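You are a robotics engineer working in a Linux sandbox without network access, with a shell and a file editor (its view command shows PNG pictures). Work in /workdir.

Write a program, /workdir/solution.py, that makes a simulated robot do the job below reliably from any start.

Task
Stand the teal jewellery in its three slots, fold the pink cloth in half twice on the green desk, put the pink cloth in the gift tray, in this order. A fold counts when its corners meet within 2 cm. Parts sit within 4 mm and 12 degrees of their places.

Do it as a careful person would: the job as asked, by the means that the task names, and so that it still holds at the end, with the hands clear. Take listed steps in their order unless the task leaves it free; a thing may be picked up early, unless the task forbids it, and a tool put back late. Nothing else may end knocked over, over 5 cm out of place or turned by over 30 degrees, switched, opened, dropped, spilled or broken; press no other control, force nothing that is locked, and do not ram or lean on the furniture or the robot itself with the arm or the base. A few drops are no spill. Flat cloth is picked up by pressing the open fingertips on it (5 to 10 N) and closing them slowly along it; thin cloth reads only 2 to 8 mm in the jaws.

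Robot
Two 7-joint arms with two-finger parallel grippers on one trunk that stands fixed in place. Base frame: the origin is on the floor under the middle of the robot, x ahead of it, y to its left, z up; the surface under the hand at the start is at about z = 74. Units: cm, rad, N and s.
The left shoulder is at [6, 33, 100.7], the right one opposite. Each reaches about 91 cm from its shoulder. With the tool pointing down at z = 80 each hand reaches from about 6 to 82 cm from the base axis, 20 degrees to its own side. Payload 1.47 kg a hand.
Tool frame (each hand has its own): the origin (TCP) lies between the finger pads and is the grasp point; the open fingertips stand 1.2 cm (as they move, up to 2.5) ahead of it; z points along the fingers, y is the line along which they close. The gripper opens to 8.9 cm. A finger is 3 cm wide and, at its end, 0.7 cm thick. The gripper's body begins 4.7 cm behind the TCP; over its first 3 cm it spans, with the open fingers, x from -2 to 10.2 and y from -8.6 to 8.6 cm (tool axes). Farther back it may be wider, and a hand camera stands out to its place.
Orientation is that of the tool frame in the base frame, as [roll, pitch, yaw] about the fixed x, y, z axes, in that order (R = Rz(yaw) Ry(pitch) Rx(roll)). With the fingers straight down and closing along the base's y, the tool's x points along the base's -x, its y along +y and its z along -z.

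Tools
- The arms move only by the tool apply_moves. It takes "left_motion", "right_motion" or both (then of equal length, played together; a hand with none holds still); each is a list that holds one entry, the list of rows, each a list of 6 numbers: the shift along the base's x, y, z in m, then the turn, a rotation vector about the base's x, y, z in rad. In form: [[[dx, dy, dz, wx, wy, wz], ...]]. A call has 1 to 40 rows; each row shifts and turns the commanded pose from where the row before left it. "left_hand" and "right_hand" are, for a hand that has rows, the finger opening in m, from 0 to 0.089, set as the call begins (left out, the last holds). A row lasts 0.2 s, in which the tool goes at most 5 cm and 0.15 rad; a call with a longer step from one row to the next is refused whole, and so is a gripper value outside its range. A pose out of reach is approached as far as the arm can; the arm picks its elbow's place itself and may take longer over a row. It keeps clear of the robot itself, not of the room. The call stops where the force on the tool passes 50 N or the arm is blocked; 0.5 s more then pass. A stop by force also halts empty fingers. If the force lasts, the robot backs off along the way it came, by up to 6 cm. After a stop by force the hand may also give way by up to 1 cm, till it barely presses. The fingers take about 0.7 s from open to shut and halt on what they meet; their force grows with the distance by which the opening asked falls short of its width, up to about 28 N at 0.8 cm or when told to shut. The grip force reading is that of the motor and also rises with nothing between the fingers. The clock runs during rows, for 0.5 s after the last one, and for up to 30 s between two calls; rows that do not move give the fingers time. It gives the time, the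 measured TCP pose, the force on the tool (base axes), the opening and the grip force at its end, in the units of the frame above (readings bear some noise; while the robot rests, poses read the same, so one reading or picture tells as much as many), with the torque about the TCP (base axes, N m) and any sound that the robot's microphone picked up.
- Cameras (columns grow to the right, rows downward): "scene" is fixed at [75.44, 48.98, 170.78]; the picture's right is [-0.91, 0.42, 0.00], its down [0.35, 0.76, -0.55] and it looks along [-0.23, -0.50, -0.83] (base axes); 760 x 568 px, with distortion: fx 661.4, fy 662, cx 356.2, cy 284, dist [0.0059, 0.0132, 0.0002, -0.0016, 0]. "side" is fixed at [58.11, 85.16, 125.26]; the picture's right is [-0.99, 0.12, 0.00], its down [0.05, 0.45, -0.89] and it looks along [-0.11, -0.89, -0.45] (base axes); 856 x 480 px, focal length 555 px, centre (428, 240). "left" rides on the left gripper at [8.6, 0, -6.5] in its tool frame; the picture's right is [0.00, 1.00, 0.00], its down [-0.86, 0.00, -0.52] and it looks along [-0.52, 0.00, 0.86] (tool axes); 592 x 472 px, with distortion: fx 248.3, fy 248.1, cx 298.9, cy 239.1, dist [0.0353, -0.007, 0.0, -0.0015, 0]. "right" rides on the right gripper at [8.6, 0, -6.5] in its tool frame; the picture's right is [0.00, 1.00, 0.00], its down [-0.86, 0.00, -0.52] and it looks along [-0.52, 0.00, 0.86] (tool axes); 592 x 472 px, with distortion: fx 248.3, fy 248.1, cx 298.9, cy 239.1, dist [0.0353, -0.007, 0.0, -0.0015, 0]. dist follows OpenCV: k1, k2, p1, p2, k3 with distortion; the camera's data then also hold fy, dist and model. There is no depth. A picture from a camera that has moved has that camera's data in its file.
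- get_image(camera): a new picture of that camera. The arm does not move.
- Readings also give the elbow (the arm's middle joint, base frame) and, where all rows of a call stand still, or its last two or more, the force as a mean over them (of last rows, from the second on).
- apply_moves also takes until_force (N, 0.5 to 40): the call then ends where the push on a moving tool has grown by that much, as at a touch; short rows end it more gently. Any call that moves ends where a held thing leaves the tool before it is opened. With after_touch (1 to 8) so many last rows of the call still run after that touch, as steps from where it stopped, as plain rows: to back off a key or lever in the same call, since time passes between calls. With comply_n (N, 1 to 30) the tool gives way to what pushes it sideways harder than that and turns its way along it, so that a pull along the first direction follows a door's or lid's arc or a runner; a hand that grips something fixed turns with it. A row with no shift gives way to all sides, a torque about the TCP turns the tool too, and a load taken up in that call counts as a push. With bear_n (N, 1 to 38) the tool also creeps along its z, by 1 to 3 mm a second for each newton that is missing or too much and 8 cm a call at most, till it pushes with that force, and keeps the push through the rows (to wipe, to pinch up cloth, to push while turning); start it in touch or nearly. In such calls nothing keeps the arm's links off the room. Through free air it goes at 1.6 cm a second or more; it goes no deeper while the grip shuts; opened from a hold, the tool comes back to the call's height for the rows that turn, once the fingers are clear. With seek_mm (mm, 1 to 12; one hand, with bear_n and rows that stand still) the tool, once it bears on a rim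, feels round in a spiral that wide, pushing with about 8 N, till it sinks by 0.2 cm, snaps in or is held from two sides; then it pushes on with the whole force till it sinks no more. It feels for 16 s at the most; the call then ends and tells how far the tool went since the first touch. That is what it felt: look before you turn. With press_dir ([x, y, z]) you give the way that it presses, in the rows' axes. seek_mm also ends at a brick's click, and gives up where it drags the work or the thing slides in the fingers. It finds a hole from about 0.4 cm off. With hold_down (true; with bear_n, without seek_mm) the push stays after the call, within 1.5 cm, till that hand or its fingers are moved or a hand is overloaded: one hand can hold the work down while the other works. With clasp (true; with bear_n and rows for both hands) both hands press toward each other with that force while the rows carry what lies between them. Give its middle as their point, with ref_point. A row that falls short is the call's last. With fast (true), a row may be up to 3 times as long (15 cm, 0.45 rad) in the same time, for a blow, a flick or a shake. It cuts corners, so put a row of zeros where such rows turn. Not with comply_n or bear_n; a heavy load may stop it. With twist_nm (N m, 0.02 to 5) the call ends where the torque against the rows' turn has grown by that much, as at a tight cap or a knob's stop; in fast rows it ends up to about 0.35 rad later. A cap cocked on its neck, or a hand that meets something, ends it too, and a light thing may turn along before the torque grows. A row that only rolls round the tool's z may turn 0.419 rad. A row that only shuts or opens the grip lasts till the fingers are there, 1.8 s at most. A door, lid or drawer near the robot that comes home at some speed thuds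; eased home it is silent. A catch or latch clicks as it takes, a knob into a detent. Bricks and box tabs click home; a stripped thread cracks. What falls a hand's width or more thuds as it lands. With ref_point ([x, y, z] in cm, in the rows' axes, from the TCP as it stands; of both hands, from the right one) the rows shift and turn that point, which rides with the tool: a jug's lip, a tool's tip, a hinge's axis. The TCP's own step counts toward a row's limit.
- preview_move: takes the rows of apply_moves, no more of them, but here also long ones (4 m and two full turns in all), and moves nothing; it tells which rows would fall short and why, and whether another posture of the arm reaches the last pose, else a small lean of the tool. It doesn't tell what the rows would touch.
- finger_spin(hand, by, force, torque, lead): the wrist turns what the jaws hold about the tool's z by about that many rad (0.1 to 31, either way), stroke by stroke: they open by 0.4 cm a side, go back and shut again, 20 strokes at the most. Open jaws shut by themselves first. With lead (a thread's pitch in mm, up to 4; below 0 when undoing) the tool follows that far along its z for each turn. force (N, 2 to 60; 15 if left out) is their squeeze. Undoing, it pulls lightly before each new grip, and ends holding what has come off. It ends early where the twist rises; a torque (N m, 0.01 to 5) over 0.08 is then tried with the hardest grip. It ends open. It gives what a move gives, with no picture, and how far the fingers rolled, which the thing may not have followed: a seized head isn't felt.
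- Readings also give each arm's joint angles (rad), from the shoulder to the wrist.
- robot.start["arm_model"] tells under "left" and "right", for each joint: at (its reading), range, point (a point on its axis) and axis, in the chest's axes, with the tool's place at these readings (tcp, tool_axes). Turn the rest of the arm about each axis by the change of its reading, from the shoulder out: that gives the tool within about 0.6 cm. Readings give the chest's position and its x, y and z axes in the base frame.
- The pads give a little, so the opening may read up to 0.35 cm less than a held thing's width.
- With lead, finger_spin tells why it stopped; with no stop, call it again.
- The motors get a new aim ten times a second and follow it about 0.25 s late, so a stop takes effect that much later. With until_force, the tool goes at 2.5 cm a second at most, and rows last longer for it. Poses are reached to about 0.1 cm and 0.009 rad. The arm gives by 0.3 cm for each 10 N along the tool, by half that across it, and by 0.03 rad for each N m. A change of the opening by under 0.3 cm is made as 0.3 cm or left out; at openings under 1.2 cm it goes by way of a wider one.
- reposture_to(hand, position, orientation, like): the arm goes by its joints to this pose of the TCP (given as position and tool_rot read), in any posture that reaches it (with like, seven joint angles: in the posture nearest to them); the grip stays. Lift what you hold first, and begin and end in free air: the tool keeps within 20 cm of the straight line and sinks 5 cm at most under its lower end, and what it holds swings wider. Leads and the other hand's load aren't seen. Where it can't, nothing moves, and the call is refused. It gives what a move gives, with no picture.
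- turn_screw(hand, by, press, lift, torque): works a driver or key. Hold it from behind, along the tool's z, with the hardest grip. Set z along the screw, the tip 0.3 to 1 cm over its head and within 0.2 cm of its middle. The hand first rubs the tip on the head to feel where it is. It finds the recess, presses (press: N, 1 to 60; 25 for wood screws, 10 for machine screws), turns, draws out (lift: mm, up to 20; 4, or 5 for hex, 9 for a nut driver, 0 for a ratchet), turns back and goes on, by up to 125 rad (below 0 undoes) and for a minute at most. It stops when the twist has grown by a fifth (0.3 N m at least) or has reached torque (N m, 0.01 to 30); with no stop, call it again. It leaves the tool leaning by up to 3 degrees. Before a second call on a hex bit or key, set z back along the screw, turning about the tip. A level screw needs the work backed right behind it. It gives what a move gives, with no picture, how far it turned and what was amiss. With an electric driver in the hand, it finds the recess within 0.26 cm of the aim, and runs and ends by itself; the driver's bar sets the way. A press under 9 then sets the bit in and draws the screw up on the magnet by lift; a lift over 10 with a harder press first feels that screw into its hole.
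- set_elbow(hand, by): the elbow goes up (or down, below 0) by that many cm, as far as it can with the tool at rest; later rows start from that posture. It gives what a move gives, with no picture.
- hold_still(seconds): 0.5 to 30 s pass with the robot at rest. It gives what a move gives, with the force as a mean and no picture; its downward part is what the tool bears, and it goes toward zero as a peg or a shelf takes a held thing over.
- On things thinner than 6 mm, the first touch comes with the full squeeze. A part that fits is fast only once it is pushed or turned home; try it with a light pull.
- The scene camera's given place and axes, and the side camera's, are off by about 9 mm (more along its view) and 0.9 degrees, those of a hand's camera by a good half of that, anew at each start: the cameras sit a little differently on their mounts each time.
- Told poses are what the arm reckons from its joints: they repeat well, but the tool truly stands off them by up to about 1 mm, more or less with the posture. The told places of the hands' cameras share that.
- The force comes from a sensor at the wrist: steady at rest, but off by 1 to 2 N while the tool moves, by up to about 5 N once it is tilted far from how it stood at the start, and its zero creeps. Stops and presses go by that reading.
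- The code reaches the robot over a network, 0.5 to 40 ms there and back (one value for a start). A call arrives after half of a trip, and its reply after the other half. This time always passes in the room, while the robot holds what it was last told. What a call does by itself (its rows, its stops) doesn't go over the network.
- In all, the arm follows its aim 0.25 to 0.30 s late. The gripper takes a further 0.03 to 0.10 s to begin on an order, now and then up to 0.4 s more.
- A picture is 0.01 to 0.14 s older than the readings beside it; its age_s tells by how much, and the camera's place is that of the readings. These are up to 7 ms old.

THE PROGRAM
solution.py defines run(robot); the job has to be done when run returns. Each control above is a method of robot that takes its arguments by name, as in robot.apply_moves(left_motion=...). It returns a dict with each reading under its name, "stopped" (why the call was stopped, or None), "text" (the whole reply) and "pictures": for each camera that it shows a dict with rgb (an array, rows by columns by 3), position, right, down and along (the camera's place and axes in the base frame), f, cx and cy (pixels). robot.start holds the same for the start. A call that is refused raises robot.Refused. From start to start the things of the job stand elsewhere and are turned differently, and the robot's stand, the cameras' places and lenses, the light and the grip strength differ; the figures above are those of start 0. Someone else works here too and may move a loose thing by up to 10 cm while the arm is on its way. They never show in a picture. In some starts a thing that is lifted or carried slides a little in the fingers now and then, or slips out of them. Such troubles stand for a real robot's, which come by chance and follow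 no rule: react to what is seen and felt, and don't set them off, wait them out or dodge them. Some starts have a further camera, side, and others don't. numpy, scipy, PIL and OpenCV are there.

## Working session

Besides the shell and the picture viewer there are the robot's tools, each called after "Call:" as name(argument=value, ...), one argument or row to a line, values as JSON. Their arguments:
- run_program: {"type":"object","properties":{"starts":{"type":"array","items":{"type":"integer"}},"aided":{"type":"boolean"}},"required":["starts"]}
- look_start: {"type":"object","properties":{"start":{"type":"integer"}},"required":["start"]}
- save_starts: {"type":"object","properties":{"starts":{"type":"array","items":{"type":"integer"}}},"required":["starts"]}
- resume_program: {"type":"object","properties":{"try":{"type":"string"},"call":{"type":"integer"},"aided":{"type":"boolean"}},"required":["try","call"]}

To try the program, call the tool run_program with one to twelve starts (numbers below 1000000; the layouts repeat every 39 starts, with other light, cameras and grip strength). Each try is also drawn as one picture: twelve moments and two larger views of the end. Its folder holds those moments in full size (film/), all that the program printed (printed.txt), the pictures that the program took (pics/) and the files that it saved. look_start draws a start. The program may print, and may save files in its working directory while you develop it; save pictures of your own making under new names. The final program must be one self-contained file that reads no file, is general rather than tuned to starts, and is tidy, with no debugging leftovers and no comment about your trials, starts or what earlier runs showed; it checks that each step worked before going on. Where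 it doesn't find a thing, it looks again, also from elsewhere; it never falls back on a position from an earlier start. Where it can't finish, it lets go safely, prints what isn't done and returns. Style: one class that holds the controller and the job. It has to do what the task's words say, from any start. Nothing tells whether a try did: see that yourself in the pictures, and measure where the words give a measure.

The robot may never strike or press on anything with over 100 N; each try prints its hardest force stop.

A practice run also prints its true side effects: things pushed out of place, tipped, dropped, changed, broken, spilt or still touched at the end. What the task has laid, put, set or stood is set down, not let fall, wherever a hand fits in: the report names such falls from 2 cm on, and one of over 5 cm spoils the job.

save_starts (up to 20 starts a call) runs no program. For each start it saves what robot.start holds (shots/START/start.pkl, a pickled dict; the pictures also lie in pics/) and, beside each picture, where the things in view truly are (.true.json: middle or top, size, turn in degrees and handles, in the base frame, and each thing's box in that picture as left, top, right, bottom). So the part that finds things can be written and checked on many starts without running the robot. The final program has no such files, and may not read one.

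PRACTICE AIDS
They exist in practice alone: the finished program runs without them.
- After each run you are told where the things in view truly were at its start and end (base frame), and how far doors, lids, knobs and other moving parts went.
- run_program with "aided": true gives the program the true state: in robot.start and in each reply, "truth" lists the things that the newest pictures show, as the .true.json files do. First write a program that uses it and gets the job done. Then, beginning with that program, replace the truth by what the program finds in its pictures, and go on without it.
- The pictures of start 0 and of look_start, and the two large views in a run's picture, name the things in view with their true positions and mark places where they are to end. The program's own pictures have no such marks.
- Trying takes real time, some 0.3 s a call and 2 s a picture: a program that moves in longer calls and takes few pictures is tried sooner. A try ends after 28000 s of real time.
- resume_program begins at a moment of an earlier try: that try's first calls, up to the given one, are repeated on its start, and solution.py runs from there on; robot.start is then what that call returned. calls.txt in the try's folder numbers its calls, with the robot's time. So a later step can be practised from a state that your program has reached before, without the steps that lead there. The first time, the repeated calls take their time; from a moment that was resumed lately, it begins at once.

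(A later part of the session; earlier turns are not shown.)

```bash
cd /workdir/dev; cat part_vision.py; cat part_tail.py; cat part_debug.py; cat x11.py; cat x7.py
```

```text
    # -------------------------------------------------------------- pictures

    def picture(self, hand):
        return self.view(hand, self.call("get_image", camera=hand)["pictures"][hand])

    def view(self, hand, shot):
        """A hand camera's picture with its lens, its colour masks and the part that the fingers leave free."""
        rgb = np.asarray(shot["rgb"], np.float32)
        red, blue, _ = np.moveaxis(shades(cv2.GaussianBlur(rgb, (0, 0), 0.8)), -1, 0)
        view = dict(hand=hand, rgb=rgb, position=np.array(shot["position"]), lens=shot.get("dist", np.zeros(5)),
                    axes=Rotation.from_matrix([shot["right"], shot["down"], shot["along"]]).as_matrix(),
                    focal=np.array([shot["f"], shot.get("fy", shot["f"])]), centre=np.array([shot["cx"], shot["cy"]]),
                    teal=red < -0.3, pink=(red > 0.2) & (red + 2 * blue > 0.15),
                    green=(abs(red + 0.06) < 0.15) & (abs(blue + 0.14) < 0.14) & (rgb[..., 1] > 50))
        free = np.zeros(rgb.shape[:2], np.uint8)
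        free[1:int(0.85 * len(free)), 1:-1] = 1
        gap = self.opening(hand) / 2
        tip = tip_at(2 * gap) + 0.55
        finger = [(gap - 0.5, tip), (gap + 1.3, tip), (gap - 0.5, -5), (gap / 2 + 7, -5), (gap / 2 + 5, -2.5)]
        for side in (-1, 1):
            corners = np.array([(x, side * y, z) for x in (-2, 2) for y, z in finger])
            pixels = self.project(view, self.position(hand) + corners @ self.axes(hand).T)
            cv2.fillConvexPoly(free, cv2.convexHull(pixels[pixels[:, 1] > 0].astype(np.int32)), 0)
        view["free"] = free > 0
        view["bare"] = view["free"] & ~grow(view["teal"] | view["pink"], 2)
        return view

    def camera(self, view, mount=None):
        """Place and axes of the camera, corrected for how it sits on its mount."""
        mount = self.mount[view["hand"]] if mount is None else mount
        return view["position"] + mount[:3] @ view["axes"], turn(mount[3:]).T @ view["axes"]

    def project(self, view, points, mount=None):
        eye, axes = self.camera(view, mount)
        local = (points - eye) @ axes.T
        x, y = np.moveaxis(local[..., :2] / np.maximum(local[..., 2:], 1e-3), -1, 0)
        k1, k2, p1, p2, k3 = view["lens"]
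        r = np.minimum(x * x + y * y, 3)
        gain = 1 + r * (k1 + r * (k2 + r * k3))
        bent = np.stack([x * gain + 2 * p1 * x * y + p2 * (r + 2 * x * x),
                         y * gain + 2 * p2 * x * y + p1 * (r + 2 * y * y)], -1)
        return np.where((r < 3)[..., None], bent * view["focal"] + view["centre"], -999)

    @staticmethod
    def sample(image, pixels):
        """Colours or mask values at a two-dimensional array of pixel positions."""
        values = cv2.remap(image.astype(np.float32), pixels.astype(np.float32), None, cv2.INTER_LINEAR)
        return values > 0.5 if image.dtype == bool else values

    def from_above(self, view, low, high, cell, z, *layers):
        """A grid of points at height z, and layers of the picture as they look there."""
        xs, ys = np.arange(low[0], high[0], cell), np.arange(low[1], high[1], cell)
        grid = np.stack(np.meshgrid(xs, ys, [z], indexing="ij"), -1)[:, :, 0]
        pixels = self.project(view, grid)
        return [grid] + [self.sample(view[layer], pixels) for layer in layers]

    def on_desk(self, points, margin=0.0):
        return (np.abs(unplace(self.pose["desk"], points)[..., :2]) < np.array(DESK_HALF) - margin).all(-1)

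    def match(self, view, name, centre, span, yaws, cell):
        """The pose near `centre` at which the thing's looks correlate best with the picture, and how well."""
        z, patches = LOOKS[name]
        radius = np.hypot(*patches[0][1])
        low, high = centre[:2] - span - radius, centre[:2] + span + radius
        grid, rgb, seen = self.from_above(view, low, high, cell, z, "rgb", "bare")
        seen = (seen & self.on_desk(grid)).astype(np.float32)
        image = shades(rgb) * seen[..., None]
        half = int(radius / cell)
        window = grid[:2 * half + 1, :2 * half + 1] - grid[half, half]

        def slide(layer, stencil):
            return cv2.matchTemplate(np.ascontiguousarray(layer), stencil.astype(np.float32), cv2.TM_CCORR)

        best = (None, -1.0)
        for yaw in yaws:
            local = (window @ turn(UP * yaw))[..., :2]
            looks, inside = np.zeros(window.shape), np.zeros(window.shape[:2])
            for middle, size, colour in patches:
                patch = (np.abs(local - middle) < size).all(-1)
                looks[patch], inside[patch] = shades(colour), 1
            count = slide(seen, inside) + 1
            image_sum = np.array([slide(image[..., k], inside) for k in range(3)])
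            looks_sum = np.array([slide(seen, looks[..., k]) for k in range(3)])
            shared = slide(image, looks) - (image_sum * looks_sum).sum(0) / count
            image_spread = slide((image ** 2).sum(-1), inside) - (image_sum ** 2).sum(0) / count
            looks_spread = slide(seen, (looks ** 2).sum(-1)) - (looks_sum ** 2).sum(0) / count
            spread = np.sqrt(np.abs(np.maximum(image_spread, looks_spread / 4) * looks_spread)) + 1e-2
            score = shared / spread * np.minimum(count / inside.sum() / 0.6, 1)
            i, j = np.unravel_index(np.argmax(score), score.shape)
            if score[i, j] > best[1]:
                best = (np.r_[grid[i + half, j + half, :2], yaw], score[i, j])
        return best

    def edges(self, view, name, pose, reach):
        """Where the picture shows the points of a thing's outline, looked for within `reach` of that pose."""
        eye = unplace(pose, self.camera(view)[0])
        model = []
        for middle, half, z_without, z_within, step in OUTLINES[name]:
            for k in range(4):
                out, along = unit(k * np.pi / 2), unit((k + 1) * np.pi / 2)
                depth, length = half[k % 2], half[1 - k % 2]
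                z = z_without if (eye - at(middle, 0)) @ out > depth else z_within
                if z is not None:
                    offsets = np.linspace(-0.85, 0.85, int(np.clip(4 * length, 1, 24)) + 2)[1:-1] * length
                    model += [np.r_[at(middle, z) + depth * out + o * along, out, step, depth] for o in offsets]
        local, out, step, depth = np.split(np.array(model), [3, 6, 9], axis=1)
        points, out = place(pose, local), out @ turn(UP * pose[2]).T
        pixels = self.project(view, points)
        along = self.project(view, points + 0.05 * np.cross(UP, out)) - pixels
        along /= np.linalg.norm(along, axis=1, keepdims=True) + 1e-9
        across = along[:, ::-1] * [-1, 1]
        scale = (across * (self.project(view, points + 0.05 * out) - pixels)).sum(1, keepdims=True) / 0.05
        across *= np.sign(scale)
        offsets = np.arange(-24, 24.1, 0.5)
        near = np.abs(offsets) <= np.maximum(np.minimum(reach, depth) * np.abs(scale), 2)
        scan = pixels[:, None] + offsets[:, None] * across[:, None]
        colours = np.mean([self.sample(view["rgb"], scan + k * along[:, None]) for k in (-1.5, -0.5, 0.5, 1.5)], 0)
        slope = -2 * gaussian_filter1d((colours * step[:, None]).sum(-1), 1.6, axis=1, order=1)
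        peak = np.argmax(np.where(near, slope, -np.inf), 1).clip(1, len(offsets) - 2)
        before, top, after = (slope[np.arange(len(peak)), peak + k] for k in (-1, 0, 1))
        offset = offsets[peak] + 0.25 * (before - after) / np.minimum(before - 2 * top + after, -1e-6)
        visible = (self.sample(view["bare"], scan) | ~near).all(1)
        found = visible & (top > 2) & (top >= before) & (top >= after)
        return dict(view=view, name=name, local=local[found], across=across[found], visible=visible.sum(),
                    pixels=(pixels + offset[:, None] * across)[found])

    def misfit(self, edges, pose, mount=None):
        pixels = self.project(edges["view"], place(pose, edges["local"]), mount)
        return ((pixels - edges["pixels"]) * edges["across"]).sum(1)

    def fit(self, view, name, pose, reaches=(0.8, 0.4, 0.2), share=0.55):
        """The thing's pose from its edges in one picture, or None if too few of them agree."""
        for reach in reaches:
            edges, start = self.edges(view, name, pose, reach), pose
            if len(edges["local"]) < 12:
                return None
            pose = least_squares(lambda p: np.r_[self.misfit(edges, p), (p - start) * [1, 1, 10]], start,
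                                 loss="cauchy").x
        return pose if (np.abs(self.misfit(edges, pose)) < 1.5).sum() > share * edges["visible"] else None

    def search(self, view, name):
        """The thing's pose anywhere on the desk, or None."""
        yaws = np.radians(np.arange(0, 360 if name == "tray" else 180, 6))
        pose, score = self.match(view, name, self.pose["desk"], np.array(DESK_HALF), yaws, 0.5)
        if score < 0.6:
            return None
        pose = self.match(view, name, pose, 1.5, pose[2] + np.radians([-4, -2, 0, 2, 4]), 0.25)[0]
        pose = self.fit(view, name, pose, share=0.3)
        if pose is not None and name == "rest":
            flipped = pose + [0, 0, np.pi]
            if name in self.pose:
                return pose if np.cos(pose[2] - self.pose[name][2]) > 0 else flipped
            return max(pose, flipped, key=lambda p: sum(self.likeness(view, n, *self.stand(n, p)) for n in PIECES))
        return pose

    def find_desk(self, views):
        """The desk's pose, from where its front part parts green from the rest best, then from its edges."""
        cell, border, votes = 0.5, 12, 0
        for view in views:
            grid, green, bare = self.from_above(view, (8, -95), (95, 75), cell, DESK_Z, "green", "bare")
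            votes = votes + np.where(green, 1.0, -1.0) * bare
        front = np.ones((2 * border, int(2 * DESK_HALF[1] / cell)), np.float32)
        stencil = np.pad(front, ((border, 0), (border, border)), constant_values=-1)
        score = cv2.matchTemplate(np.sign(votes).astype(np.float32), stencil, cv2.TM_CCORR)
        i, j = np.unravel_index(np.argmax(score), score.shape)
        pose = np.r_[grid[i + border, j + border, :2] + DESK_HALF, 0]
        fits = [self.fit(view, "desk", pose, (2, 0.8, 0.4), 0.3) for view in views]
        fits = [fit for fit in fits if fit is not None]
        return np.mean(fits, 0) if fits else None

    def calibrate(self, views):
        """Fit the camera mounts and the poses of desk, rest and tray to all pictures together."""
        names, sightings = list(OUTLINES), []
        for view in views:
            for name in names:
                pose = self.pose[name]
                if name != "desk":
                    pose, score = self.match(view, name, pose, 2.5, pose[2] + np.radians([-2, 0, 2]), 0.25)
                    if score < 0.55:
                        continue
                pose = self.fit(view, name, pose, (2, 0.8, 0.4) if name == "desk" else (0.8, 0.4, 0.2), 0.3)
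                if pose is not None:
                    sightings.append(self.edges(view, name, pose, 0.25))

        def unpack(x):
            return dict(zip(SIDE, x[:12].reshape(2, 6))), dict(zip(names, x[12:].reshape(-1, 3)))

        def misfits(x):
            mounts, poses = unpack(x)
            return np.concatenate([mount / MOUNT_SPREAD for mount in mounts.values()]
                                  + [self.misfit(e, poses[e["name"]], mounts[e["view"]["hand"]]) for e in sightings])

        x = np.concatenate([*self.mount.values(), *(self.pose[name] for name in names)])
        for loss in ("soft_l1", "cauchy"):
            x = least_squares(misfits, x, loss=loss, f_scale=0.8, x_scale="jac", max_nfev=40).x
            self.mount, self.pose = unpack(x)
            sightings = [self.edges(e["view"], e["name"], self.pose[e["name"]], 0.25) for e in sightings]

    def overview(self, hand, y):
        return np.array([self.pose["desk"][0] - 15, y, 104.5]), tool(0, np.radians(25))

    def locate(self, name, hand):
        """Find the rest or the tray anew: from above its last place, then from across the desk."""
        middle = self.pose["desk"][1]
        poses = [self.overview(hand, middle + SIDE[hand] * y) for y in (20, 5, 32)]
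        if name in self.pose:
            target = at(self.pose[name], DESK_Z)
            poses.insert(0, self.viewpoint(hand, target, bearing(hand, target), 24))
        for goal in poses:
            self.travel({hand: goal})
            pose = self.search(self.picture(hand), name)
            if pose is not None:
                self.pose[name] = pose
                return
        raise RuntimeError(f"the {name} was not found")

    def survey(self):
        """Find the desk, the rest and the tray, and learn how the hand cameras sit on their mounts."""
        views = [self.view(hand, self.now["pictures"][hand]) for hand in SIDE]
        for hand in SIDE:
            self.unwind(hand, np.array([36, 22 * SIDE[hand], 105.0]), tool(0, np.radians(20)))
            views.append(self.picture(hand))
        desk = self.find_desk(views)
        if desk is None:
            raise RuntimeError("the desk was not found")
        self.pose["desk"] = desk
        things = {"left": "rest", "right": "tray"}
        self.travel({hand: self.overview(hand, desk[1] + 22 * SIDE[hand]) for hand in SIDE})
        for hand, name in things.items():
            views.append(self.picture(hand))
            pose = self.search(views[-1], name)
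            if pose is None:
                self.locate(name, hand)
            else:
                self.pose[name] = pose
        for facing in (-1.3, 1.3):
            self.travel({hand: self.viewpoint(hand, at(self.pose[name], REST_Z), facing, 17)
                         for hand, name in things.items()})
            views += [self.picture(hand) for hand in SIDE]
        self.calibrate(views)
        self.origin = dict(self.pose)

    # ------------------------------------------------------------------- job

    def let_go(self):
        """Lower whatever the hands still hold till it touches, and release it."""
        for hand in SIDE:
            if self.opening(hand) > 0.11 and self.now[hand + "_gripper_force"] > 6:
                self.go(hand, (at(self.position(hand), DESK_Z + TIP), None), step=0.5, until_force=3)
                self.grip([hand], min(self.opening(hand) + 2, OPEN))
                self.shift(hand, 9 * UP)

    def run(self):
        try:
            self.survey()
            self.stand_jewellery()
            self.todo.pop(0)
            self.park_rest()
            self.fold_and_pack()
            self.put_back()
        except (RuntimeError, self.robot.Refused) as trouble:
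            print(f"Stopped: {trouble}. Not done: {'; '.join(self.todo)}.")
            self.let_go()
        self.go_home(*SIDE)


def run(robot):
    Job(robot).run()

import pickle, time, traceback
np.set_printoptions(precision=2, suppress=True, linewidth=200)
class Dev(Job):
    def __init__(self, robot):
        super().__init__(robot); self.n = 0; self.T = {}; self.calls = 0; self.t0 = time.time()
        self.f = open('log.txt', 'w', buffering=1); self.see(robot.start)
    def see(self, o):
        if o.get('truth'): self.T.update({t['name']: t for t in o['truth']})
    def note(self, *a):
        print(f"{self.now['clock']:6.1f} #{self.calls}", *[np.round(x, 2) if isinstance(x, (float, np.ndarray)) else x for x in a], file=self.f)
    def call(self, control, **k):
        o = super().call(control, **k); self.see(o); self.calls += 1
        hs = [h for h in SIDE if h + '_motion' in k or k.get('hand') == h]
        for h in hs:
            print(f"   {self.now['clock']:6.1f} #{self.calls} {control[:5]} {h[0]} n{len(k.get(h + '_motion', [[]])[0])}", self.position(h), 'F', self.force(h), 'w', self.opening(h), self.now[h + '_gripper_force'],
                  'q', np.array(self.now[h + '_joint angles']), (o.get('stopped') or '')[:70], *[l[:110] for l in o['text'].split('\n') if 'reach' in l or 'sound' in l or 'heard' in l or 'short' in l], file=self.f)
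        return o
    def view(self, hand, shot):
        v = super().view(hand, shot); self.n += 1; v['n'] = self.n
        cv2.imwrite(f'p{self.n:03d}_{hand}.jpg', shot['rgb'][..., ::-1], [cv2.IMWRITE_JPEG_QUALITY, 92])
        state = {k: x for k, x in self.now.items() if k.startswith(('left_', 'right_', 'clock'))}
        pickle.dump(dict(shot, hand=hand, state=state, truth=dict(self.T), mount=dict(self.mount), pose=dict(self.pose), origin=dict(self.origin), calls=self.calls), open(f'p{self.n:03d}_{hand}.pkl', 'wb'))
        c = self.T.get('pink cloth')
        for nm in PIECES:
            t = self.T.get('teal resin ' + nm)
            if t and hand == 'right' and np.linalg.norm(np.array(t['centre']) - self.position(hand)) < 7: self.note('true offset', nm, (np.array(t['centre']) - self.position(hand)) @ self.axes(hand), t['tilt'])
        self.note('pic', self.n, hand, *([c['own_corners'], c['lies_open']] if c and self.cloth_log else []))
        return v
    cloth_log = False; k = 0; peeks = False
    def peek(self):
        self.note('peek', self.corners().round(1).tolist(), *[np.r_[self.fingertips(h), self.axes(h)[0, 2]] for h in self.holding()])
        if not self.peeks: return
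        cam = 'side' if 'side' in self.robot.start['pictures'] else 'scene'
        self.k += 1; cv2.imwrite(f'c{self.k:02d}_{cam}.jpg', self.call('get_image', camera=cam)['pictures'][cam]['rgb'][..., ::-1])
    @staticmethod
    def area(outline): return cv2.contourArea(np.float32(outline[:, :2]))
    def corners(self): return np.array(self.T['pink cloth']['own_corners']) if 'pink cloth' in self.T else np.zeros((0, 3))
    top = None; story = []
    def px(self, p): return int((self.top_c[1] + 25 - p[1]) * 8), int((self.top_c[0] + 25 - p[0]) * 8)
    def save_top(self): cv2.imwrite(self.top_f, self.top[..., ::-1])
    def cloth_outline(self, views, *a, **k):
        o = super().cloth_outline(views, *a, **k)
        c = self.top_c = np.array([self.pose['desk'][0], self.bench()[1] if o is None else o[:, 1].mean()])
        im = self.top = np.ascontiguousarray(self.from_above(views[0], c - 25, c + 25, 0.125, 74.2, 'rgb')[1][::-1, ::-1].clip(0, 255).astype(np.uint8))
        if o is not None:
            for p in o[::4]: cv2.circle(im, self.px(p), 0, (255, 255, 255), -1)
            for t in self.tips(o): cv2.circle(im, self.px(t['point']), 3, (255, 255, 0), 1)
            cv2.putText(im, f"{self.area(o) / CLOTH ** 2:.2f}", (330, 22), 0, 0.7, (255, 255, 255), 2)
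        for i, q in enumerate(self.corners()): cv2.circle(im, self.px(q), 2, (0, 0, 255), -1); cv2.putText(im, str(i), self.px(q), 0, 0.6, (0, 0, 255), 2)
        self.k += 1; self.top_f = f'c{self.k:02d}_top.jpg'; self.save_top()
        pickle.dump(dict(outline=o, corners=self.corners(), pose=dict(self.pose), pics=[v['n'] for v in views], calls=self.calls), open(self.top_f[:-3] + 'pkl', 'wb'))
        self.note('TOP', self.k, None if o is None else self.area(o) / CLOTH ** 2, self.corners().round(1).tolist(), self.gaps() if len(self.corners()) else '')
        self.story.append(None if o is None else round(self.area(o) / CLOTH ** 2, 2))
        return o
    def pinch(self, poses, opening, *a, **k):
        if self.top is not None:
            for h, (p, R) in poses.items():
                for sd in (-1, 1): cv2.line(self.top, *[self.px(p + R @ [x, sd * opening / 2, TIP]) for x in (-1.5, 1.5)], (0, 255, 0) if h == 'left' else (0, 255, 255), 2)
            self.save_top()
        r = super().pinch(poses, opening, *a, **k); self.note('PINCH', r, *[self.opening(h) for h in poses]); return r
    def restore(self, run):
        import glob
        P = pickle.load(open(sorted(glob.glob(f'/workdir/runs/{run}/p[0-9]*.pkl'))[-1], 'rb'))
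        self.mount, self.pose, self.origin = P['mount'], P['pose'], P['origin']
    def variant(self):
        import json
        V = json.load(open('/workdir/dev/variants.json')); json.dump(V[1:], open('/workdir/dev/variants.json', 'w')); return V[0]
    def gaps(self):
        C = self.corners()[:, :2]; return [round(float(np.linalg.norm(C[i] - C[k])), 1) for i, k in ((0, 1), (1, 2), (2, 3), (3, 0), (0, 2), (1, 3))]
    def quick_start(self):
        HOLDS['rest'] = (6.0, [((4, 0, 74.4), 0), ((7, 0, 74.4), np.pi)])
        self.survey(); self.go_home('left'); self.park_rest(); self.note('bench', self.bench())
    def calibrate(self, views):
        super().calibrate(views); self.note('mount', self.mount, self.pose)
def run(robot):
    job = Dev(robot)
    try: MAIN(job)
    except Exception: traceback.print_exc(file=job.f); print(traceback.format_exc()[-400:])
    job.note('real', time.time() - job.t0)
def MAIN(job): job.run()
import os
class Enough(Exception): pass
def rel(j, way):
    C = j.corners(); d = C - C.mean(0)
    return f"along {np.round(d @ way, 1)} side {np.round(d @ np.cross(UP, way), 1)} z {np.round(C[:, 2] - 74, 1)} max {max(j.gaps())}"
def lay(j, hand, tag, v, facing, end, way, run, hang):
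    R = tool(facing, np.radians(v['lean']), heading(-way))
    pts = [end - l * way + z * UP for l, z in ((run, hang + 2), (0.7 * run, hang - 1.5), (0.45 * run, hang - 5), (4, v['z'] + 0.8), (0, v['z']))]
    path = [(p - TIP * R[:, 2], R) for p in pts]
    j.go(hand, (at(path[0][0], path[0][0][2] + 2), R), path[0], step=2.5)
    j.call('hold_still', seconds=0.5); j.go(hand, path[0]); j.note('R', tag, 'hang', rel(j, way), j.opening(hand), j.now[hand + '_gripper_force'])
    j.go(hand, *path[1:], step=v.get('step', 1.8)); j.note('R', tag, 'laid', rel(j, way))
    j.grip([hand], 2.3); here = j.position(hand)
    j.go(hand, (here + v['brush'] * way, None), (here + (v['brush'] + 1) * way + 9 * UP, None), step=1.8)
def fold2(j, q, v):
    far = (q[2] + q[3]) / 2; line = unit(heading(far - (q[0] + q[1]) / 2)); p = far - (14.6 - v['s']) * line
    for hand, other in (('right', 'left'), ('left', 'right')):
        pose = j.plan_crease(hand, p, heading(line), v['w'])
        if pose: break
    else: return j.note('R no reach')
    j.go_home(other); j.pinch({hand: pose}, v['w'], v['f']); hang = 15.3 - v['w'] / 2
    j.go(hand, (at(j.position(hand), DESK_Z + hang + 5), None), step=2); j.note('R', 'F2', 'up  ', rel(j, np.cross(UP, line)), j.opening(hand), j.now[hand + '_gripper_force'])
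    b = j.bench(); end = at((max(b[0] + 9, 42), b[1] - 7), DESK_Z)
    lay(j, hand, 'F2', v, -SIDE[hand] * np.pi / 2, end, -unit(0), min(24, b[0] + 36 - end[0]), hang)
    return True
def pick(j, q, v):
    far = (q[2] + q[3]) / 2; crease = (q[0] + q[1]) / 2; body = unit(heading(far - crease))
    for ac in (1, -1):
        pose = j.plan_crease('right', crease + v['inset'] * body, heading(body) + ac * np.pi / 2, v['w'])
        if pose: break
    else: return j.note('R no reach')
    j.go_home('left'); j.pinch({'right': pose}, v['w'], v['f']); here = j.position('right')
    j.go('right', (here + 5 * body + 6 * UP, None), (at(here + 7 * body, DESK_Z + 18), None), step=2.5)
    return heading(body) + ac * np.pi / 2
def transfer(j, q, v):
    f = pick(j, q, v)
    if f is None: return
    b = j.bench(); end = at((max(b[0] + 9, 42), b[1] - 7), DESK_Z)
    lay(j, 'right', 'T', v, np.sign(wrap(f)) * np.pi / 2, end, -unit(0), 17, 12.2); return True
def to_tray(j, q, v):
    if pick(j, q, v) is None: return
    tray = j.pose['tray']; plans = []
    for way in (tray[2], tray[2] + np.pi):
        for ac in (1, -1):
            for lean in (25, 15, 5):
                R = tool(way + ac * np.pi / 2, np.radians(lean), way + np.pi)
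                P = [(place(tray, COMPARTMENT) + g * unit(way) + h * UP - TIP * R[:, 2], R) for g, h in ((-11, 16), (-11, 12), (-6, 10.8), (-2, 7.5), (2, 3.5), (4.8, 1.2))]
                plans.append((min(*(j.spare('right', *p, 2.3) for p in P), 1) + lean / 50 - np.cos(way) / 20, lean, len(plans), P, unit(way)))
    m, lean, _, P, way = max(plans); j.note('R tray plan', m, lean)
    j.go('right', (at(j.position('right'), DESK_Z + 24), None), (at(P[0][0], DESK_Z + 24), P[0][1]), P[0], step=2.5)
    j.call('hold_still', seconds=0.5); j.go('right', P[0]); j.note('R P hang', rel(j, way))
    j.go('right', *P[1:], step=1.8); j.note('R P laid', rel(j, way))
    j.grip(['right'], 2.3); here = j.position('right')
    j.go('right', (here + v['brush'] * way, None), (here + v['brush'] * way + 9 * UP, None), step=1.8)
    j.note('R P packed', j.packed()); j.note('R P end ', rel(j, way), unplace(tray, j.corners()).round(1)[:, :2].tolist())
def MAIN(j):
    C = j.chance.choice; j.quick_start(); look = j.look_at_cloth
    def limited():
        if j.now['clock'] > 560: raise Enough
        return look()
    j.look_at_cloth = limited
    try:
        o = j.look_at_cloth()
        while True:
            o = j.flatten(o); j.note('R flat', j.gaps()); print('flat', j.story, j.gaps()); j.story.clear()
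            if not j.first_fold(j.quadrangle(o)): j.note('R no reach'); j.spread(o, [], False); o = j.look_at_cloth(); continue
            o = j.look_at_cloth(); ok = j.neat(o, 1); j.note('R F1', ok, j.gaps()); print('F1', ok, j.gaps())
            if not ok: continue
            v = dict(s=C([4.8, 6.1, 7.3]), w=C([4.2, 4.7]), f=C([8, 12]), lean=C([25, 40]), z=C([1.2, 2.0]), brush=C([0, 4])); v = {k: float(x) for k, x in v.items()}; j.note('R F2', v)
            fold2(j, j.quadrangle(o), v); o = j.look_at_cloth(); j.neat(o, 2); j.note('R F2 end ', rel(j, -unit(0))); print('F2', max(j.gaps()))
            for k in range(4):
                if max(j.gaps()) > 4: break
                v = dict(inset=C([0, 0.5, 1.0]), w=C([4, 4.5]), f=C([7, 11]), lean=C([15, 25, 40]), z=C([1.2, 2.0]), brush=C([0, 3])); v = {k: float(x) for k, x in v.items()}; j.note('R T', v)
                if k == 3 or j.now['clock'] > 500: to_tray(j, j.quadrangle(o), v); print('tray', max(j.gaps())); return
                transfer(j, j.quadrangle(o), v); o = j.look_at_cloth(); j.neat(o, 2); j.note('R T end ', rel(j, -unit(0))); print('T', max(j.gaps()))
    except Enough: print('time', j.story)
def swung(facing, *swings):
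    v = sum(t * unit(a) for t, a in swings)
    return tool(facing, np.linalg.norm(v), heading(v))
def snap(j, h='left'):
    im = j.call('get_image', camera=h)['pictures'][h]['rgb']; j.k += 1
    cv2.imwrite(f'h{j.k:02d}.jpg', im[150:330, 180:420, ::-1])
def fold2(j, q, v):
    far, near = (q[2] + q[3]) / 2, (q[0] + q[1]) / 2
    line = unit(heading(far - near)); lean = dict(left=np.radians(v.get('lf', 5)), right=np.radians(v.get('ln', 20)))
    ins = dict(left=v.get('inf', 2.2), right=v.get('inn', 2.2)); w = v['w']
    poses = {}; flip = dict(left=0, right=v.get('flip', 0) * np.pi)
    for h, p in (('left', far), ('right', near)):
        f = heading(SIDE[h] * line); R = tool(f + flip[h], -lean[h], f)
        P, _ = tips_on(at(p - SIDE[h] * ins[h] * line + [0, v.get('dy', 0), 0], DESK_Z), R)
        P += unit(f) * abs(np.clip(-7.5 * R[2, 0], -FINGER, FINGER)) * 0.6
        poses[h] = (P, R)
    j.travel({h: (p + 7 * UP + 5 * SIDE[h] * line, R) for h, (p, R) in poses.items()}, width=w)
    j.travel({h: (p + 6 * UP, R) for h, (p, R) in poses.items()}); j.hover(poses, 1.2)
    if v.get('seq'):
        R_ = {'right': poses['right']}; L_ = {'left': poses['left']}
        j.grip(R_, 0, rows=1, **j.press(R_, v['f'])); snap(j); j.peek()
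        j.grip(L_, v['seq'], rows=1)
        pr = j.press(L_, v['f']); snap(j); j.grip(L_, 0, rows=1, **pr)
    else:
        snap(j); pr = j.press(poses, v['f']); snap(j); j.grip(poses, 0, rows=1, **pr)
    snap(j); j.peek()
    j.move({h: [(at(j.position(h), p[2] + 2.5), None)] for h, (p, _) in poses.items()}, step=0.8); snap(j)
    span = np.linalg.norm((j.fingertips('left') - j.fingertips('right'))[:2]) + v.get('taut', 0)
    way = unit(v.get('way', -np.pi / 2)); ln = unit(heading(way) + np.pi / 2)
    bench = j.bench(); hang = CLOTH / 2 + 0.7 - w / 2
    end = at(v['end'], DESK_Z); run = v.get('len', 22)
    pts = [end - l * way + z * UP for l, z in ((run, hang + 2), (0.65 * run, hang - 1.5), (0.45 * run, hang - 5), (4, 2), (0, 1.2))]
    paths = {}
    for h in SIDE:
        f = heading(SIDE[h] * ln); R = swung(f + flip[h], (-lean[h], f), (np.radians(v.get('trail', 0)), heading(-way)))
        paths[h] = [(p + SIDE[h] * span / 2 * ln - TIP * R[:, 2] + 1.0 * np.sin(lean[h]) * UP, R) for p in pts]
    j.move({h: [(at(j.position(h), path[0][0][2]), None), path[0]] for h, path in paths.items()}, step=2.5)
    j.draw_down(paths, way, w / 2 + 2)
    j.move({h: [(j.position(h) + 4 * SIDE[h] * ln, None)] for h in SIDE})
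def MAIN(j):
    v = j.variant(); j.restore(v['run']); j.note(v)
    q = j.quadrangle(pickle.load(open(f"/workdir/runs/{v['run']}/{v['top']}_top.pkl", 'rb'))['outline'])
    fold2(j, q, v); j.look_at_cloth()
    print(v, j.gaps())
```

```bash
cd /workdir/runs; for d in 03[5-9]* 04* 05[0-8]* 060*; do echo "== $d: $(head -c 420 $d/printed.txt 2>/dev/null | tr '\n' ' ')"; done; cd ../dev; cat x6.py x8.py x9.py | head -70
```

```text
== 035_start104: {'w2': 7, 'f2': 8, 'out': 5.5, 'drop': 12, 'along': 0.58} 2 [1.0, 1.3, 0.5, 2.1, 2.3, 1.1] 20 [[6.7, 3.2, 74.5], [4.3, 3.4, 74.7], [6.0, 3.0, 74.5], [5.5, 2.8, 74.7]] 3 [2.3, 1.7, 0.5, 1.2, 0.7, 1.3] 36 
== 036_start100: [0.2, 0.53, 0.46, 0.78, 0.82, 0.83, 0.79, 0.81, 0.75, 0.79, 0.78, 0.81] [22.3, 28.2, 25.8, 24.5, 36.3, 34.9] Traceback (most recent call last):   File "solution.py", line 1429, in run     try: MAIN(job)          ~~~~^^^^^   File "solution.py", line 1436, in MAIN     try: j.fold_and_pack()          ~~~~~~~~~~~~~~~^^   File "solution.py", line 1335, in fold_and_pack     raise RuntimeError("the cloth could not be folded
== 036_start101: [0.19, 0.26, 0.34, 0.34, 0.34, 0.34, 0.34, 0.34, 0.34, 0.34, 0.34, 0.34] [1.6, 26.8, 11.0, 21.2, 26.3, 20.9] Traceback (most recent call last):   File "solution.py", line 1429, in run     try: MAIN(job)          ~~~~^^^^^   File "solution.py", line 1436, in MAIN     try: j.fold_and_pack()          ~~~~~~~~~~~~~~~^^   File "solution.py", line 1335, in fold_and_pack     raise RuntimeError("the cloth could not be folded
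== 036_start105: [0.17, 0.17, 0.17, 0.17, 0.17, 0.17, 0.17, 0.17, 0.17, 0.17, 0.17, 0.17] [11.1, 14.4, 4.9, 20.1, 20.3, 11.7] Traceback (most recent call last):   File "solution.py", line 1429, in run     try: MAIN(job)          ~~~~^^^^^   File "solution.py", line 1436, in MAIN     try: j.fold_and_pack()          ~~~~~~~~~~~~~~~^^   File "solution.py", line 1335, in fold_and_pack     raise RuntimeError("the cloth could not be folded
== 036_start113: [0.2, 0.69, 0.91] [10.5, 9.5, 2.6, 5.2, 7.8, 9.4] d     self.spread_by_two(outline.mean(0))     ~~~~~~~~~~~~~~~~~~^^^^^^^^^^^^^^^^^   File "solution.py", line 1203, in spread_by_two     self.lay_out(grips(span), start, end, CLOTH - 2.7)     ~~~~~~~~~~~~^^^^^^^^^^^^^^^^^^^^^^^^^^^^^^^^^^^^^^   File "solution.py", line 1161, in lay_out     raise RuntimeError("there is no room to spread the cloth") RuntimeError: there i
== 037_start100: [23.9 25.3 29.6 25.2] [18.6, 24.4, 22.3, 29.0] [29.6 26.2 26.9 26.6] [22.4, 29.3, 28.4, 25.7] [28.  25.7 29.2 26.7] [21.6, 27.7, 24.5, 28.9] [10.7 20.4  7.5 19.9] [10.4, 14.2, 9.8, 18.1] [ 9.5 22.7 13.9 20.4] [13.8, 9.7, 12.0, 7.7] 
== 038_start100: Traceback (most recent call last):   File "solution.py", line 1437, in run     try: MAIN(job)          ~~~~^^^^^   File "solution.py", line 1449, in MAIN     print(j.pinch(P,4.4,7))           ~~~~~~~^^^^^^^^^   File "solution.py", line 1417, in pinch     for h, (p, R) in poses.items():                      ^^^^^^^^^^^ AttributeError: 'NoneType' object has no attribute 'items'  
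== 039_start100: ['left', 'right'] taut [-22.3  -1.8  -1.7 -22. ] -9.4 21.6 wait [-22.3  -1.8  -1.7 -22. ] -9.4 21.6 [0.   0.   0.06] [-22.4  -1.8  -1.7 -21.9] -9.6 20.7 [0.   0.   0.12] [-22.3  -1.6  -1.6 -21.9] -9.5 20.7 [0.08 0.   0.  ] [-22.3  -1.7  -1.6 -21.9] -9.6 20.8 
== 040_start100: [23.8 25.1 29.6 25.3] [18.6, 24.4, 22.3, 29.0] [29.1 26.5 28.5 25.8] [23.0, 29.1, 26.1, 28.8] [27.5 29.6 29.6 27.8] [28.0, 23.9, 27.5, 29.2] [29.6 29.  28.9 28.8] [28.7, 29.0, 28.9, 28.6] 
== 041_start101: [0.19, 0.52, 0.6, 0.91, 0.93, 0.99, 0.51, 0.25, 0.26, 0.26, 0.25, 0.28, 0.8, 0.96] [28.6, 0.9, 28.1, 1.2, 29.3, 27.4] Traceback (most recent call last):   File "solution.py", line 1459, in run     try: MAIN(job)          ~~~~^^^^^   File "solution.py", line 1466, in MAIN     try: j.fold_and_pack()          ~~~~~~~~~~~~~~~^^   File "solution.py", line 1355, in fold_and_pack     raise RuntimeError("the cloth could not 
== 041_start104: [0.26, 0.21, 0.23, 0.21, 0.17, 0.28, 0.24, 0.35, 0.38, 0.45, 0.5, 0.47] [2.8, 22.4, 10.0, 24.6, 24.6, 21.9] Traceback (most recent call last):   File "solution.py", line 1459, in run     try: MAIN(job)          ~~~~^^^^^   File "solution.py", line 1466, in MAIN     try: j.fold_and_pack()          ~~~~~~~~~~~~~~~^^   File "solution.py", line 1355, in fold_and_pack     raise RuntimeError("the cloth could not be folded 
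== 041_start105: [0.17, 0.3, 0.46, 0.74, 0.97, 0.51, 0.26, 0.21, 0.22, 0.26, 0.31, 0.43] [27.2, 27.3, 27.7, 26.2, 38.1, 38.6] Traceback (most recent call last):   File "solution.py", line 1459, in run     try: MAIN(job)          ~~~~^^^^^   File "solution.py", line 1466, in MAIN     try: j.fold_and_pack()          ~~~~~~~~~~~~~~~^^   File "solution.py", line 1355, in fold_and_pack     raise RuntimeError("the cloth could not be folded
== 041_start113: [0.2, 0.73, 0.97, 0.5, 0.28, 0.31] [10.6, 20.0, 23.3, 4.5, 27.5, 6.4] ion.py", line 1234, in spread     self.spread_by_two(outline.mean(0))     ~~~~~~~~~~~~~~~~~~^^^^^^^^^^^^^^^^^   File "solution.py", line 1223, in spread_by_two     self.lay_out(grips(span), path, end)     ~~~~~~~~~~~~^^^^^^^^^^^^^^^^^^^^^^^^   File "solution.py", line 1176, in lay_out     raise RuntimeError("there is no room to spread the cloth") R
== 042_start101: ~~^^^^^   File "solution.py", line 1494, in MAIN     fold2(j, q, v)     ~~~~~^^^^^^^^^   File "solution.py", line 1483, in fold2     pts = [end - l * way + z * UP for l, z in ((run, hang + 2), (0.65 * run, hang - 1.5), (0.45 * run, hang - 5), (4, 2), (0, 1.2))]                                                                  ~~~~~^~~~~ TypeError: can't multiply sequence by non-int of type 'float'  
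== 043_start101: {'run': '041_start101', 'w': 5, 'f': 9, 'end': [50, 0]} [0.3, 0.5, 2.1, 2.4, 0.4, 2.6] 
== 044_start101: {'run': '041_start101', 'top': 'c07', 'end': [50, 0], 'w': 4, 'f': 7} [6.8, 13.5, 0.4, 7.3, 7.0, 13.8] 
== 045_start101: {'run': '041_start101', 'top': 'c07', 'end': [50, 0], 'w': 4, 'f': 14} [0.2, 0.5, 0.4, 0.6, 0.8, 0.4] 
== 046_start101: {'run': '041_start101', 'top': 'c07', 'end': [50, 0], 'w': 5, 'f': 18} [0.3, 0.5, 8.1, 8.1, 0.2, 8.2] 
== 047_start101: {'run': '041_start101', 'top': 'c07', 'end': [50, 0], 'w': 3, 'f': 10} [0.4, 1.9, 1.0, 2.5, 1.6, 2.9] 
== 048_start101: [1.2, 0.4, 1.1, 0.3, 0.8, 1.6] [14.8 14.4 14.7 14.9] [1.6, 0.8, 0.7, 1.3, 2.0, 0.8] [15.1 14.5 14.3 14.4] 
== 049_start101: [1.2, 1.7, 0.1, 0.8, 0.6, 1.8] [15.  13.3 14.3 13.8] [1.6, 3.3, 1.8, 0.7, 2.4, 2.1] [14.9 13.1 14.2 14.2] 
== 050_start101: {'run': '041_start101', 'top': 'c07', 'end': [48, 2], 'w': 4, 'f': 16, 'taut': 0.3} [14.0, 20.5, 1.3, 5.6, 6.8, 19.2] 
== 051_start101: {'run': '041_start101', 'top': 'c07', 'end': [48, 2], 'w': 4, 'f': 14, 'seq': 3, 'taut': 0.3} [0.5, 2.8, 0.9, 3.8, 3.2, 3.4] 
== 052_start101: {'run': '041_start101', 'top': 'c07', 'end': [48, 2], 'w': 4, 'f': 16, 'flip': 1, 'ln': 40, 'lf': 10, 'taut': 0.3} [1.1, 1.3, 1.1, 1.4, 0.3, 2.4] 
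== 053_start101: shut 310.4 (0.2, 27.3) (0.39, 7.1) clock: 310.4 left_position: [53.27, 11.42, 76.74] left_tool_rot: [3.136, 0.065, -0.007] left_ft_force: [-0.4, 0.0, 15.1] left_torque: [-0.05, 0.01, -0.01] left_gripper_width: 0.2 left_gripper_force: 27.3 left_joint angles: [0.414, 0.497, 0.005, 1.979, 0.044, 0.723, 0.379] left_elbow: [23.0, 25.5, 123.88] right_position: [42.67, 12.02, 76.9] right_tool_rot: [3.136, 0.359, 3.138] righ
== 054_start101: {'s': 2.4, 'w': 5, 'f': 12, 'end': [44, 2]} [3.8, 0.4, 4.8, 2.2, 3.7, 4.6] [ 8.6 13.6 17.7 13.7] {'s': 2.4, 'w': 4, 'f': 10, 'inset': 1, 'end': [44, 2]} [6.0, 1.7, 5.3, 3.2, 5.0, 5.4] [ 7.3 15.2 17.4 14.2] {'s': 7.3, 'w': 4, 'f': 10, 'inset': 1, 'end': [48, 2]} [8.9, 1.7, 11.4, 3.2, 9.3, 11.4] [12.6 18.  16.9 16.2] 
== 055_start101: {'s': 6, 'w': 6, 'f': 12, 'end': [58, 14]} [1.8, 0.9, 1.8, 1.4, 2.4, 1.8] [15.6 11.5 13.6 10.3] {'s': 2.4, 'w': 4, 'f': 10, 'inset': 1, 'drag': 18, 'end': [44, 2]} [5.2, 0.8, 6.2, 0.7, 6.0, 5.5] [15.8 14.3 11.  13.4] {'s': 4.8, 'w': 4, 'f': 10, 'inset': 1, 'end': [46, 2]} [1.6, 0.4, 2.9, 2.0, 2.1, 2.6] [12.5 11.7 13.2 11.9] 
== 056_start101: {'w': 5, 'f': 12, 'lock': 40, 'end': [48, 24]} [0.4, 2.2, 1.3, 0.8, 1.9, 1.2] [16.9  4.4 13.5  5.7] 
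== 057_start101: {'w': 8.2, 'f': 12, 'lock': 40, 'end': [48, 22], 'last': -25} [0.7, 2.1, 2.2, 0.1, 2.2, 0.8] [15.   4.1 15.1  4.7] 
== 058_start101: {'w': 4.4, 'f': 12, 'lock': 55, 'end': [48, 24], 's': 7.6} [1.9, 3.5, 2.5, 3.2, 5.4, 1.6] [14.8  6.9 11.6  7.4] 
== 060_start101: {'y': 0, 's': 7.3, 'w': 4.5, 'f': 8}    shut [1.1 0.4 1.2 1.5] w0.23 F6    up [1.1 0.7 1.5 1.5] w0.23 F0    open [-0.2 -0.1  0.5  0.2] w5.03 F1 {'y': 4.86, 's': 7.3, 'w': 4.5, 'f': 8, 'n': 5}    st4 [0.3 0.1 0.1 0.3] w3.59 F8    st1 [1.5 0.9 1.  1.5] w1.4 F6    shut [1.6 1.  1.1 1.5] w1.09 F8    up [1.9 1.3 3.  1.9] w0.27 F0    open [ 0.7 -0.6  0.8  0.6] w4.95 F1 {'y': -4.86, 's': 7.3, 'w': 4.5, 'f': 20}    shut [1.1
def MAIN(j):
    j.restore('036_start100'); j.peeks=True
    o=j.look_at_cloth(); q=j.quadrangle(o); j.peeks=False
    T=j.tips(o); P=j.plan_pair(*[min(T,key=lambda t:np.linalg.norm(t['point']-q[k])) for k in(3,2)]); j.choose_pair=lambda *x: P; j.spread(o,[])
    o=j.look_at_cloth(); q=j.quadrangle(o); j.peeks=True
    T=j.tips(o); P=j.plan_pair(*[min(T,key=lambda t:np.linalg.norm(t['point']-q[k])) for k in(0,1)])
    print(j.pinch(P,4.4,7))
    G={h:(SIDE[h]*7.5*unit(np.pi/2),0) for h in SIDE}
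    j.carry([np.array([64,7,86.]),np.array([66,7,105.])],G,step=3)
    j.move({h:[(j.position(h)+[0,6*SIDE[h],0],None)] for h in SIDE},step=0.25,until_force=3)
    def log(s):
        j.call('hold_still',seconds=1.5); j.peek(); t=j.T['pink cloth']; print(s,(j.corners()[:,2]-j.fingertips('left')[2]).round(1),round(t['centre'][2]-j.fingertips('left')[2],1),round(j.position('left')[1]-j.position('right')[1],1))
    log('taut'); j.call('hold_still',seconds=3); log('wait')
    j.move({h:[(j.position(h)-[0,0.5*SIDE[h],0],None)] for h in SIDE})
    for d in([0,0,.06],[0,0,.12],[.08,0,0]):
        d=np.r_[d,0,0,0]; rows=[(d*k).tolist() for k in(1,-1,1,-1,0)]
        j.call('apply_moves',left_motion=[rows],right_motion=[rows],fast=True); log(str(d[:3]))
def swung(facing, *swings):
    v = sum(t * unit(a) for t, a in swings)
    return tool(facing, np.linalg.norm(v), heading(v))
def snap(j, h='right'):
    im = j.call('get_image', camera=h)['pictures'][h]['rgb']; j.k += 1
    cv2.imwrite(f'h{j.k:02d}.jpg', im[150:330, 180:420, ::-1])
def square(j):
    """corner list from the open corner, anticlockwise"""
    o = j.look_at_cloth(); j.neat(o, 2); q = j.quadrangle(o)
    return np.roll(q, -np.argmin(np.linalg.norm(q - j.corners().mean(0), axis=1)), 0)
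def transfer(j, q, v):
    # q[0] open corner, q[2] centre corner; crease 2 is q[2]-q[3] here
    a, b = (q[2], q[3]) if v.get('side', 2) == 2 else (q[2], q[1])
    crease = a + (b - a) * v.get('along', 0.5)
    body = unit(heading(q.mean(0) - (a + b) / 2)) if v.get('along', 0.5) else unit(heading(q.mean(0) - a))
    w = v['w']; facing = nearest_facing(body, bearing('right', crease))
    P, R = tips_on(at(crease + v['inset'] * body, DESK_Z), tool(facing))
    j.go_home('left')
    poses = {'right': (P, R)}
    j.travel({'right': (P + 6 * UP, R)}, width=w); j.hover(poses, 1.2); snap(j)
    pr = j.press(poses, v['f']); snap(j)
    if v.get('stage'): j.grip(poses, w / 2, rows=1, **pr); snap(j)
    j.grip(poses, 0, rows=1, **pr); snap(j)
    j.go('right', (at(j.position('right'), P[2] + 2.5), None), step=0.8); snap(j); j.note('PINCH', j.opening('right'))
    here = j.position('right'); hang = v.get('hang', 11.5)
    j.go('right', (here + 5 * body + 6 * UP, None), (at(here + 7 * body, DESK_Z + 24), None), step=2.5)
    way = -body; end = at(crease, DESK_Z) + 1.5 * body
    R2 = swung(facing, (np.radians(v.get('trail', 0)) + 1e-6, heading(body)))
    path = [(end - l * way + z * UP - TIP * R2[:, 2], R2) for l, z in ((16.3, hang + 3.5), (16.3, hang + 0.5), (11.3, hang - 0.7), (7.3, 7), (3.3, 3), (0, 1))]
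    j.go('right', path[0], step=2.5)
    j.draw_down({'right': path[1:]}, way, 3)
def MAIN(j):
    v = j.variant(); j.restore(v['run']); j.peeks = False; j.note(v)
    j.shift('left', np.array([-2, 12, 6])); j.shift('right', np.array([0, -8, 10])); j.go_home('left'); j.go_home('right')
    q = square(j)
    for k in range(v.get('n', 2)):
        transfer(j, q, v); q = square(j); print(j.gaps(), np.linalg.norm(np.roll(q, -1, 0) - q, axis=1).round(1))
def MAIN(j):
    def say(t): print(t, j.now['clock'], *[(j.opening(h), j.now[h + '_gripper_force']) for h in SIDE])
    v = dict(run='041_start101', top='c07', end=[48, 2], w=4, f=16, taut=0.3); j.restore(v['run'])
    q = j.quadrangle(pickle.load(open(f"/workdir/runs/{v['run']}/{v['top']}_top.pkl", 'rb'))['outline'])
    grip = j.grip
    def g(hands, width, rows=3, **o):
        grip(hands, width, rows, **o)
        if width == 0:
            say('shut'); print(j.now['text'][:700])
            j.move({h: [(j.position(h) + 0.6 * UP, None)] for h in SIDE}); say('eased')
            grip(hands, None, 5); say('waited')
            grip(hands, 0, 1); say('again1')
            grip(hands, 0, 5); say('again5')
    j.grip = g
    fold2(j, q, v); j.peeks = True; j.peek(); j.peek(); print(j.gaps())
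```

```bash
cd /workdir/runs; ls 043_start101 052_start101 053_start101 | tr '\n' ' '; echo; grep -h peek 043_start101/log.txt 045_start101/log.txt 046_start101/log.txt 047_start101/log.txt 052_start101/log.txt | cut -c1-230; cat ../dev/tops.py; sed -n '/def park_rest/,/def put_back/p' ../dev/part_jewel.py
```

```text
043_start101: c01_top.jpg c01_top.pkl c02_scene.jpg c03_scene.jpg c04_top.jpg c04_top.pkl calls.txt film film.png log.txt p001_left.jpg p001_left.pkl p002_right.jpg p002_right.pkl p003_left.jpg p003_left.pkl p004_right.jpg p004_right.pkl pics printed.txt solution.py  052_start101: c05_top.jpg c05_top.pkl calls.txt film film.png h01.jpg h02.jpg h03.jpg h04.jpg log.txt p001_left.jpg p001_left.pkl p002_right.jpg p002_right.pkl pics printed.txt solution.py  053_start101: c05_scene.jpg c06_scene.jpg calls.txt film film.png h01.jpg h02.jpg h03.jpg h04.jpg log.txt pics printed.txt solution.py 
 313.7 #12 peek [[56.2, 25.4, 75.4], [56.2, 27.0, 75.5], [56.4, 27.1, 76.3], [58.2, 25.2, 77.2]] [54.8  25.89 88.91 -0.08] [45.23 25.86 89.28  0.33]
 318.3 #14 peek [[57.3, 13.2, 74.1], [57.0, 13.3, 74.1], [57.1, 12.9, 74.2], [58.4, 11.2, 74.1]] [54.71  0.06 75.31 -0.09] [45.26  0.06 75.68  0.33]
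 315.9 #9 peek [[55.7, 25.0, 75.9], [56.8, 27.3, 76.9], [57.5, 27.1, 77.5], [57.0, 24.6, 76.3]] [54.74 25.97 89.43 -0.08] [45.22 25.99 89.84  0.33]
 320.5 #11 peek [[57.0, 12.9, 74.1], [57.2, 12.7, 74.1], [57.7, 12.6, 74.1], [57.3, 12.3, 74.1]] [54.76  0.02 75.26 -0.08] [45.27  0.03 75.74  0.33]
 325.6 #15 peek [[57.0, 12.9, 74.1], [57.2, 12.8, 74.1], [57.7, 12.6, 74.1], [57.3, 12.4, 74.1]]
 325.6 #16 peek [[57.0, 12.9, 74.1], [57.2, 12.8, 74.1], [57.7, 12.6, 74.1], [57.3, 12.4, 74.1]]
 316.3 #9 peek [[56.0, 24.8, 75.7], [56.8, 26.9, 75.9], [56.5, 27.6, 76.9], [55.2, 25.5, 77.5]] [54.79 26.04 88.94 -0.08] [45.14 25.91 89.35  0.33]
 320.9 #11 peek [[58.1, 12.3, 74.1], [58.0, 12.6, 74.1], [58.1, 12.2, 74.2], [50.6, 9.3, 74.1]] [54.86 -0.07 75.22 -0.09] [45.26  0.04 75.61  0.32]
 324.2 #15 peek [[58.1, 12.2, 74.1], [58.1, 12.5, 74.1], [58.1, 12.0, 74.2], [50.5, 9.3, 74.1]]
 324.2 #16 peek [[58.1, 12.2, 74.1], [58.1, 12.5, 74.1], [58.1, 12.0, 74.2], [50.5, 9.3, 74.1]]
 314.9 #9 peek [[56.0, 25.0, 76.6], [56.7, 27.1, 76.5], [57.6, 27.8, 78.3], [57.9, 24.4, 77.6]] [54.77 26.06 89.98 -0.08] [45.25 25.97 90.32  0.32]
 320.3 #11 peek [[57.2, 12.9, 74.1], [57.3, 13.3, 74.1], [57.9, 12.3, 74.1], [58.5, 10.7, 74.1]] [54.79  0.03 75.39 -0.08] [45.26  0.09 75.76  0.33]
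 325.1 #15 peek [[57.3, 12.9, 74.1], [57.3, 13.3, 74.1], [58.3, 11.7, 74.1], [58.5, 10.7, 74.1]]
 325.1 #16 peek [[57.3, 12.9, 74.1], [57.3, 13.3, 74.1], [58.3, 11.7, 74.1], [58.5, 10.7, 74.1]]
 307.3 #9 peek [[54.5, -1.6, 74.4], [56.4, 23.7, 74.1], [56.2, 23.8, 74.1], [54.9, -1.3, 74.5]] [52.96 11.3  74.38 -0.15] [43.13 12.23 75.07  0.65]
 313.7 #13 peek [[54.9, 22.3, 76.2], [54.3, 24.7, 75.5], [55.4, 25.4, 76.4], [56.3, 22.1, 77.0]] [52.95 23.99 89.46 -0.17] [43.04 23.97 89.95  0.64]
 317.9 #14 peek [[55.8, 14.3, 74.1], [54.9, 14.9, 74.1], [55.6, 14.6, 74.1], [56.6, 13.0, 74.1]] [52.99  2.08 75.34 -0.17] [43.04  1.98 75.86  0.64]
"""tops.py cols dir...: the top views of the given tries, one block of rows per try"""
import sys,glob,cv2,numpy as np
cols=int(sys.argv[1]); rows=[]
for pat in sys.argv[2:]:
  pat,*sl=pat.split(':'); sl=slice(*[int(s) if s else None for s in sl]) if sl else slice(None)
  for d in sorted(glob.glob(f'/workdir/runs/{pat}*')):
    fs=sorted(glob.glob(d+'/c*_top.jpg'),key=lambda f:int(f.split('/')[-1][1:-8]))[sl]
    W=min(1600//cols,400); ims=[]
    for f in fs:
        im=cv2.resize(cv2.imread(f),(W,W),interpolation=cv2.INTER_AREA); cv2.putText(im,d.split('start')[1]+' '+f.split('/')[-1][:-8],(3,14),0,0.45,(0,255,255),1); ims.append(im)
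    while len(ims)%cols: ims.append(ims[0]*0)
    rows+=[np.hstack(ims[i:i+cols]) for i in range(0,len(ims),cols)]
cv2.imwrite('/workdir/view/a.png',np.vstack(rows))
    def park_rest(self):
        """Set the empty rest aside, so that the desk's left part is free for the cloth."""
        desk, tray, rest = (self.pose[name] for name in ("desk", "tray", "rest"))
        body = [(x, y, 0) for x in (-10.5, -5, 0, 5, 10.5) for y in (-3, 3)]
        options = []
        for yaw in rest[2] + np.radians(np.arange(-90, 91, 15)):
            centres = np.mgrid[-22:12:1.5, -42:10:1.5, 0:1].reshape(3, -1).T + at(desk, 0)
            points = centres[:, None] + place((0, 0, yaw), body)
            free = self.on_desk(points, 1).all(1) & (gap_to_box(tray, TRAY_HALF, points).min(1) > 3)
            free &= np.linalg.norm(centres - at(self.seat("bangle")[0], 0), axis=1) > 13
            for centre, reach_left in zip(centres[free], points[free, :, 1].max(1)):
                cost = 3 * max(reach_left - desk[1] + 5, 0) + np.linalg.norm(centre[:2] - rest[:2]) / 5
                options.append((cost + abs(yaw - rest[2]), np.r_[centre[:2], yaw]))
        options = sorted(options, key=lambda option: option[0])[:300]
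        options.sort(key=lambda option: option[0] + 1.5 * self.lift_between(rest, option[1]))
        for _, goal in options:
            if self.plan_hold("rest", goal)[1] > 1:
                self.origin["rest"] = rest
                return self.relocate("rest", goal, self.lift_between(rest, goal))
        raise RuntimeError("there is no room to set the rest aside")

    def put_back(self):
```

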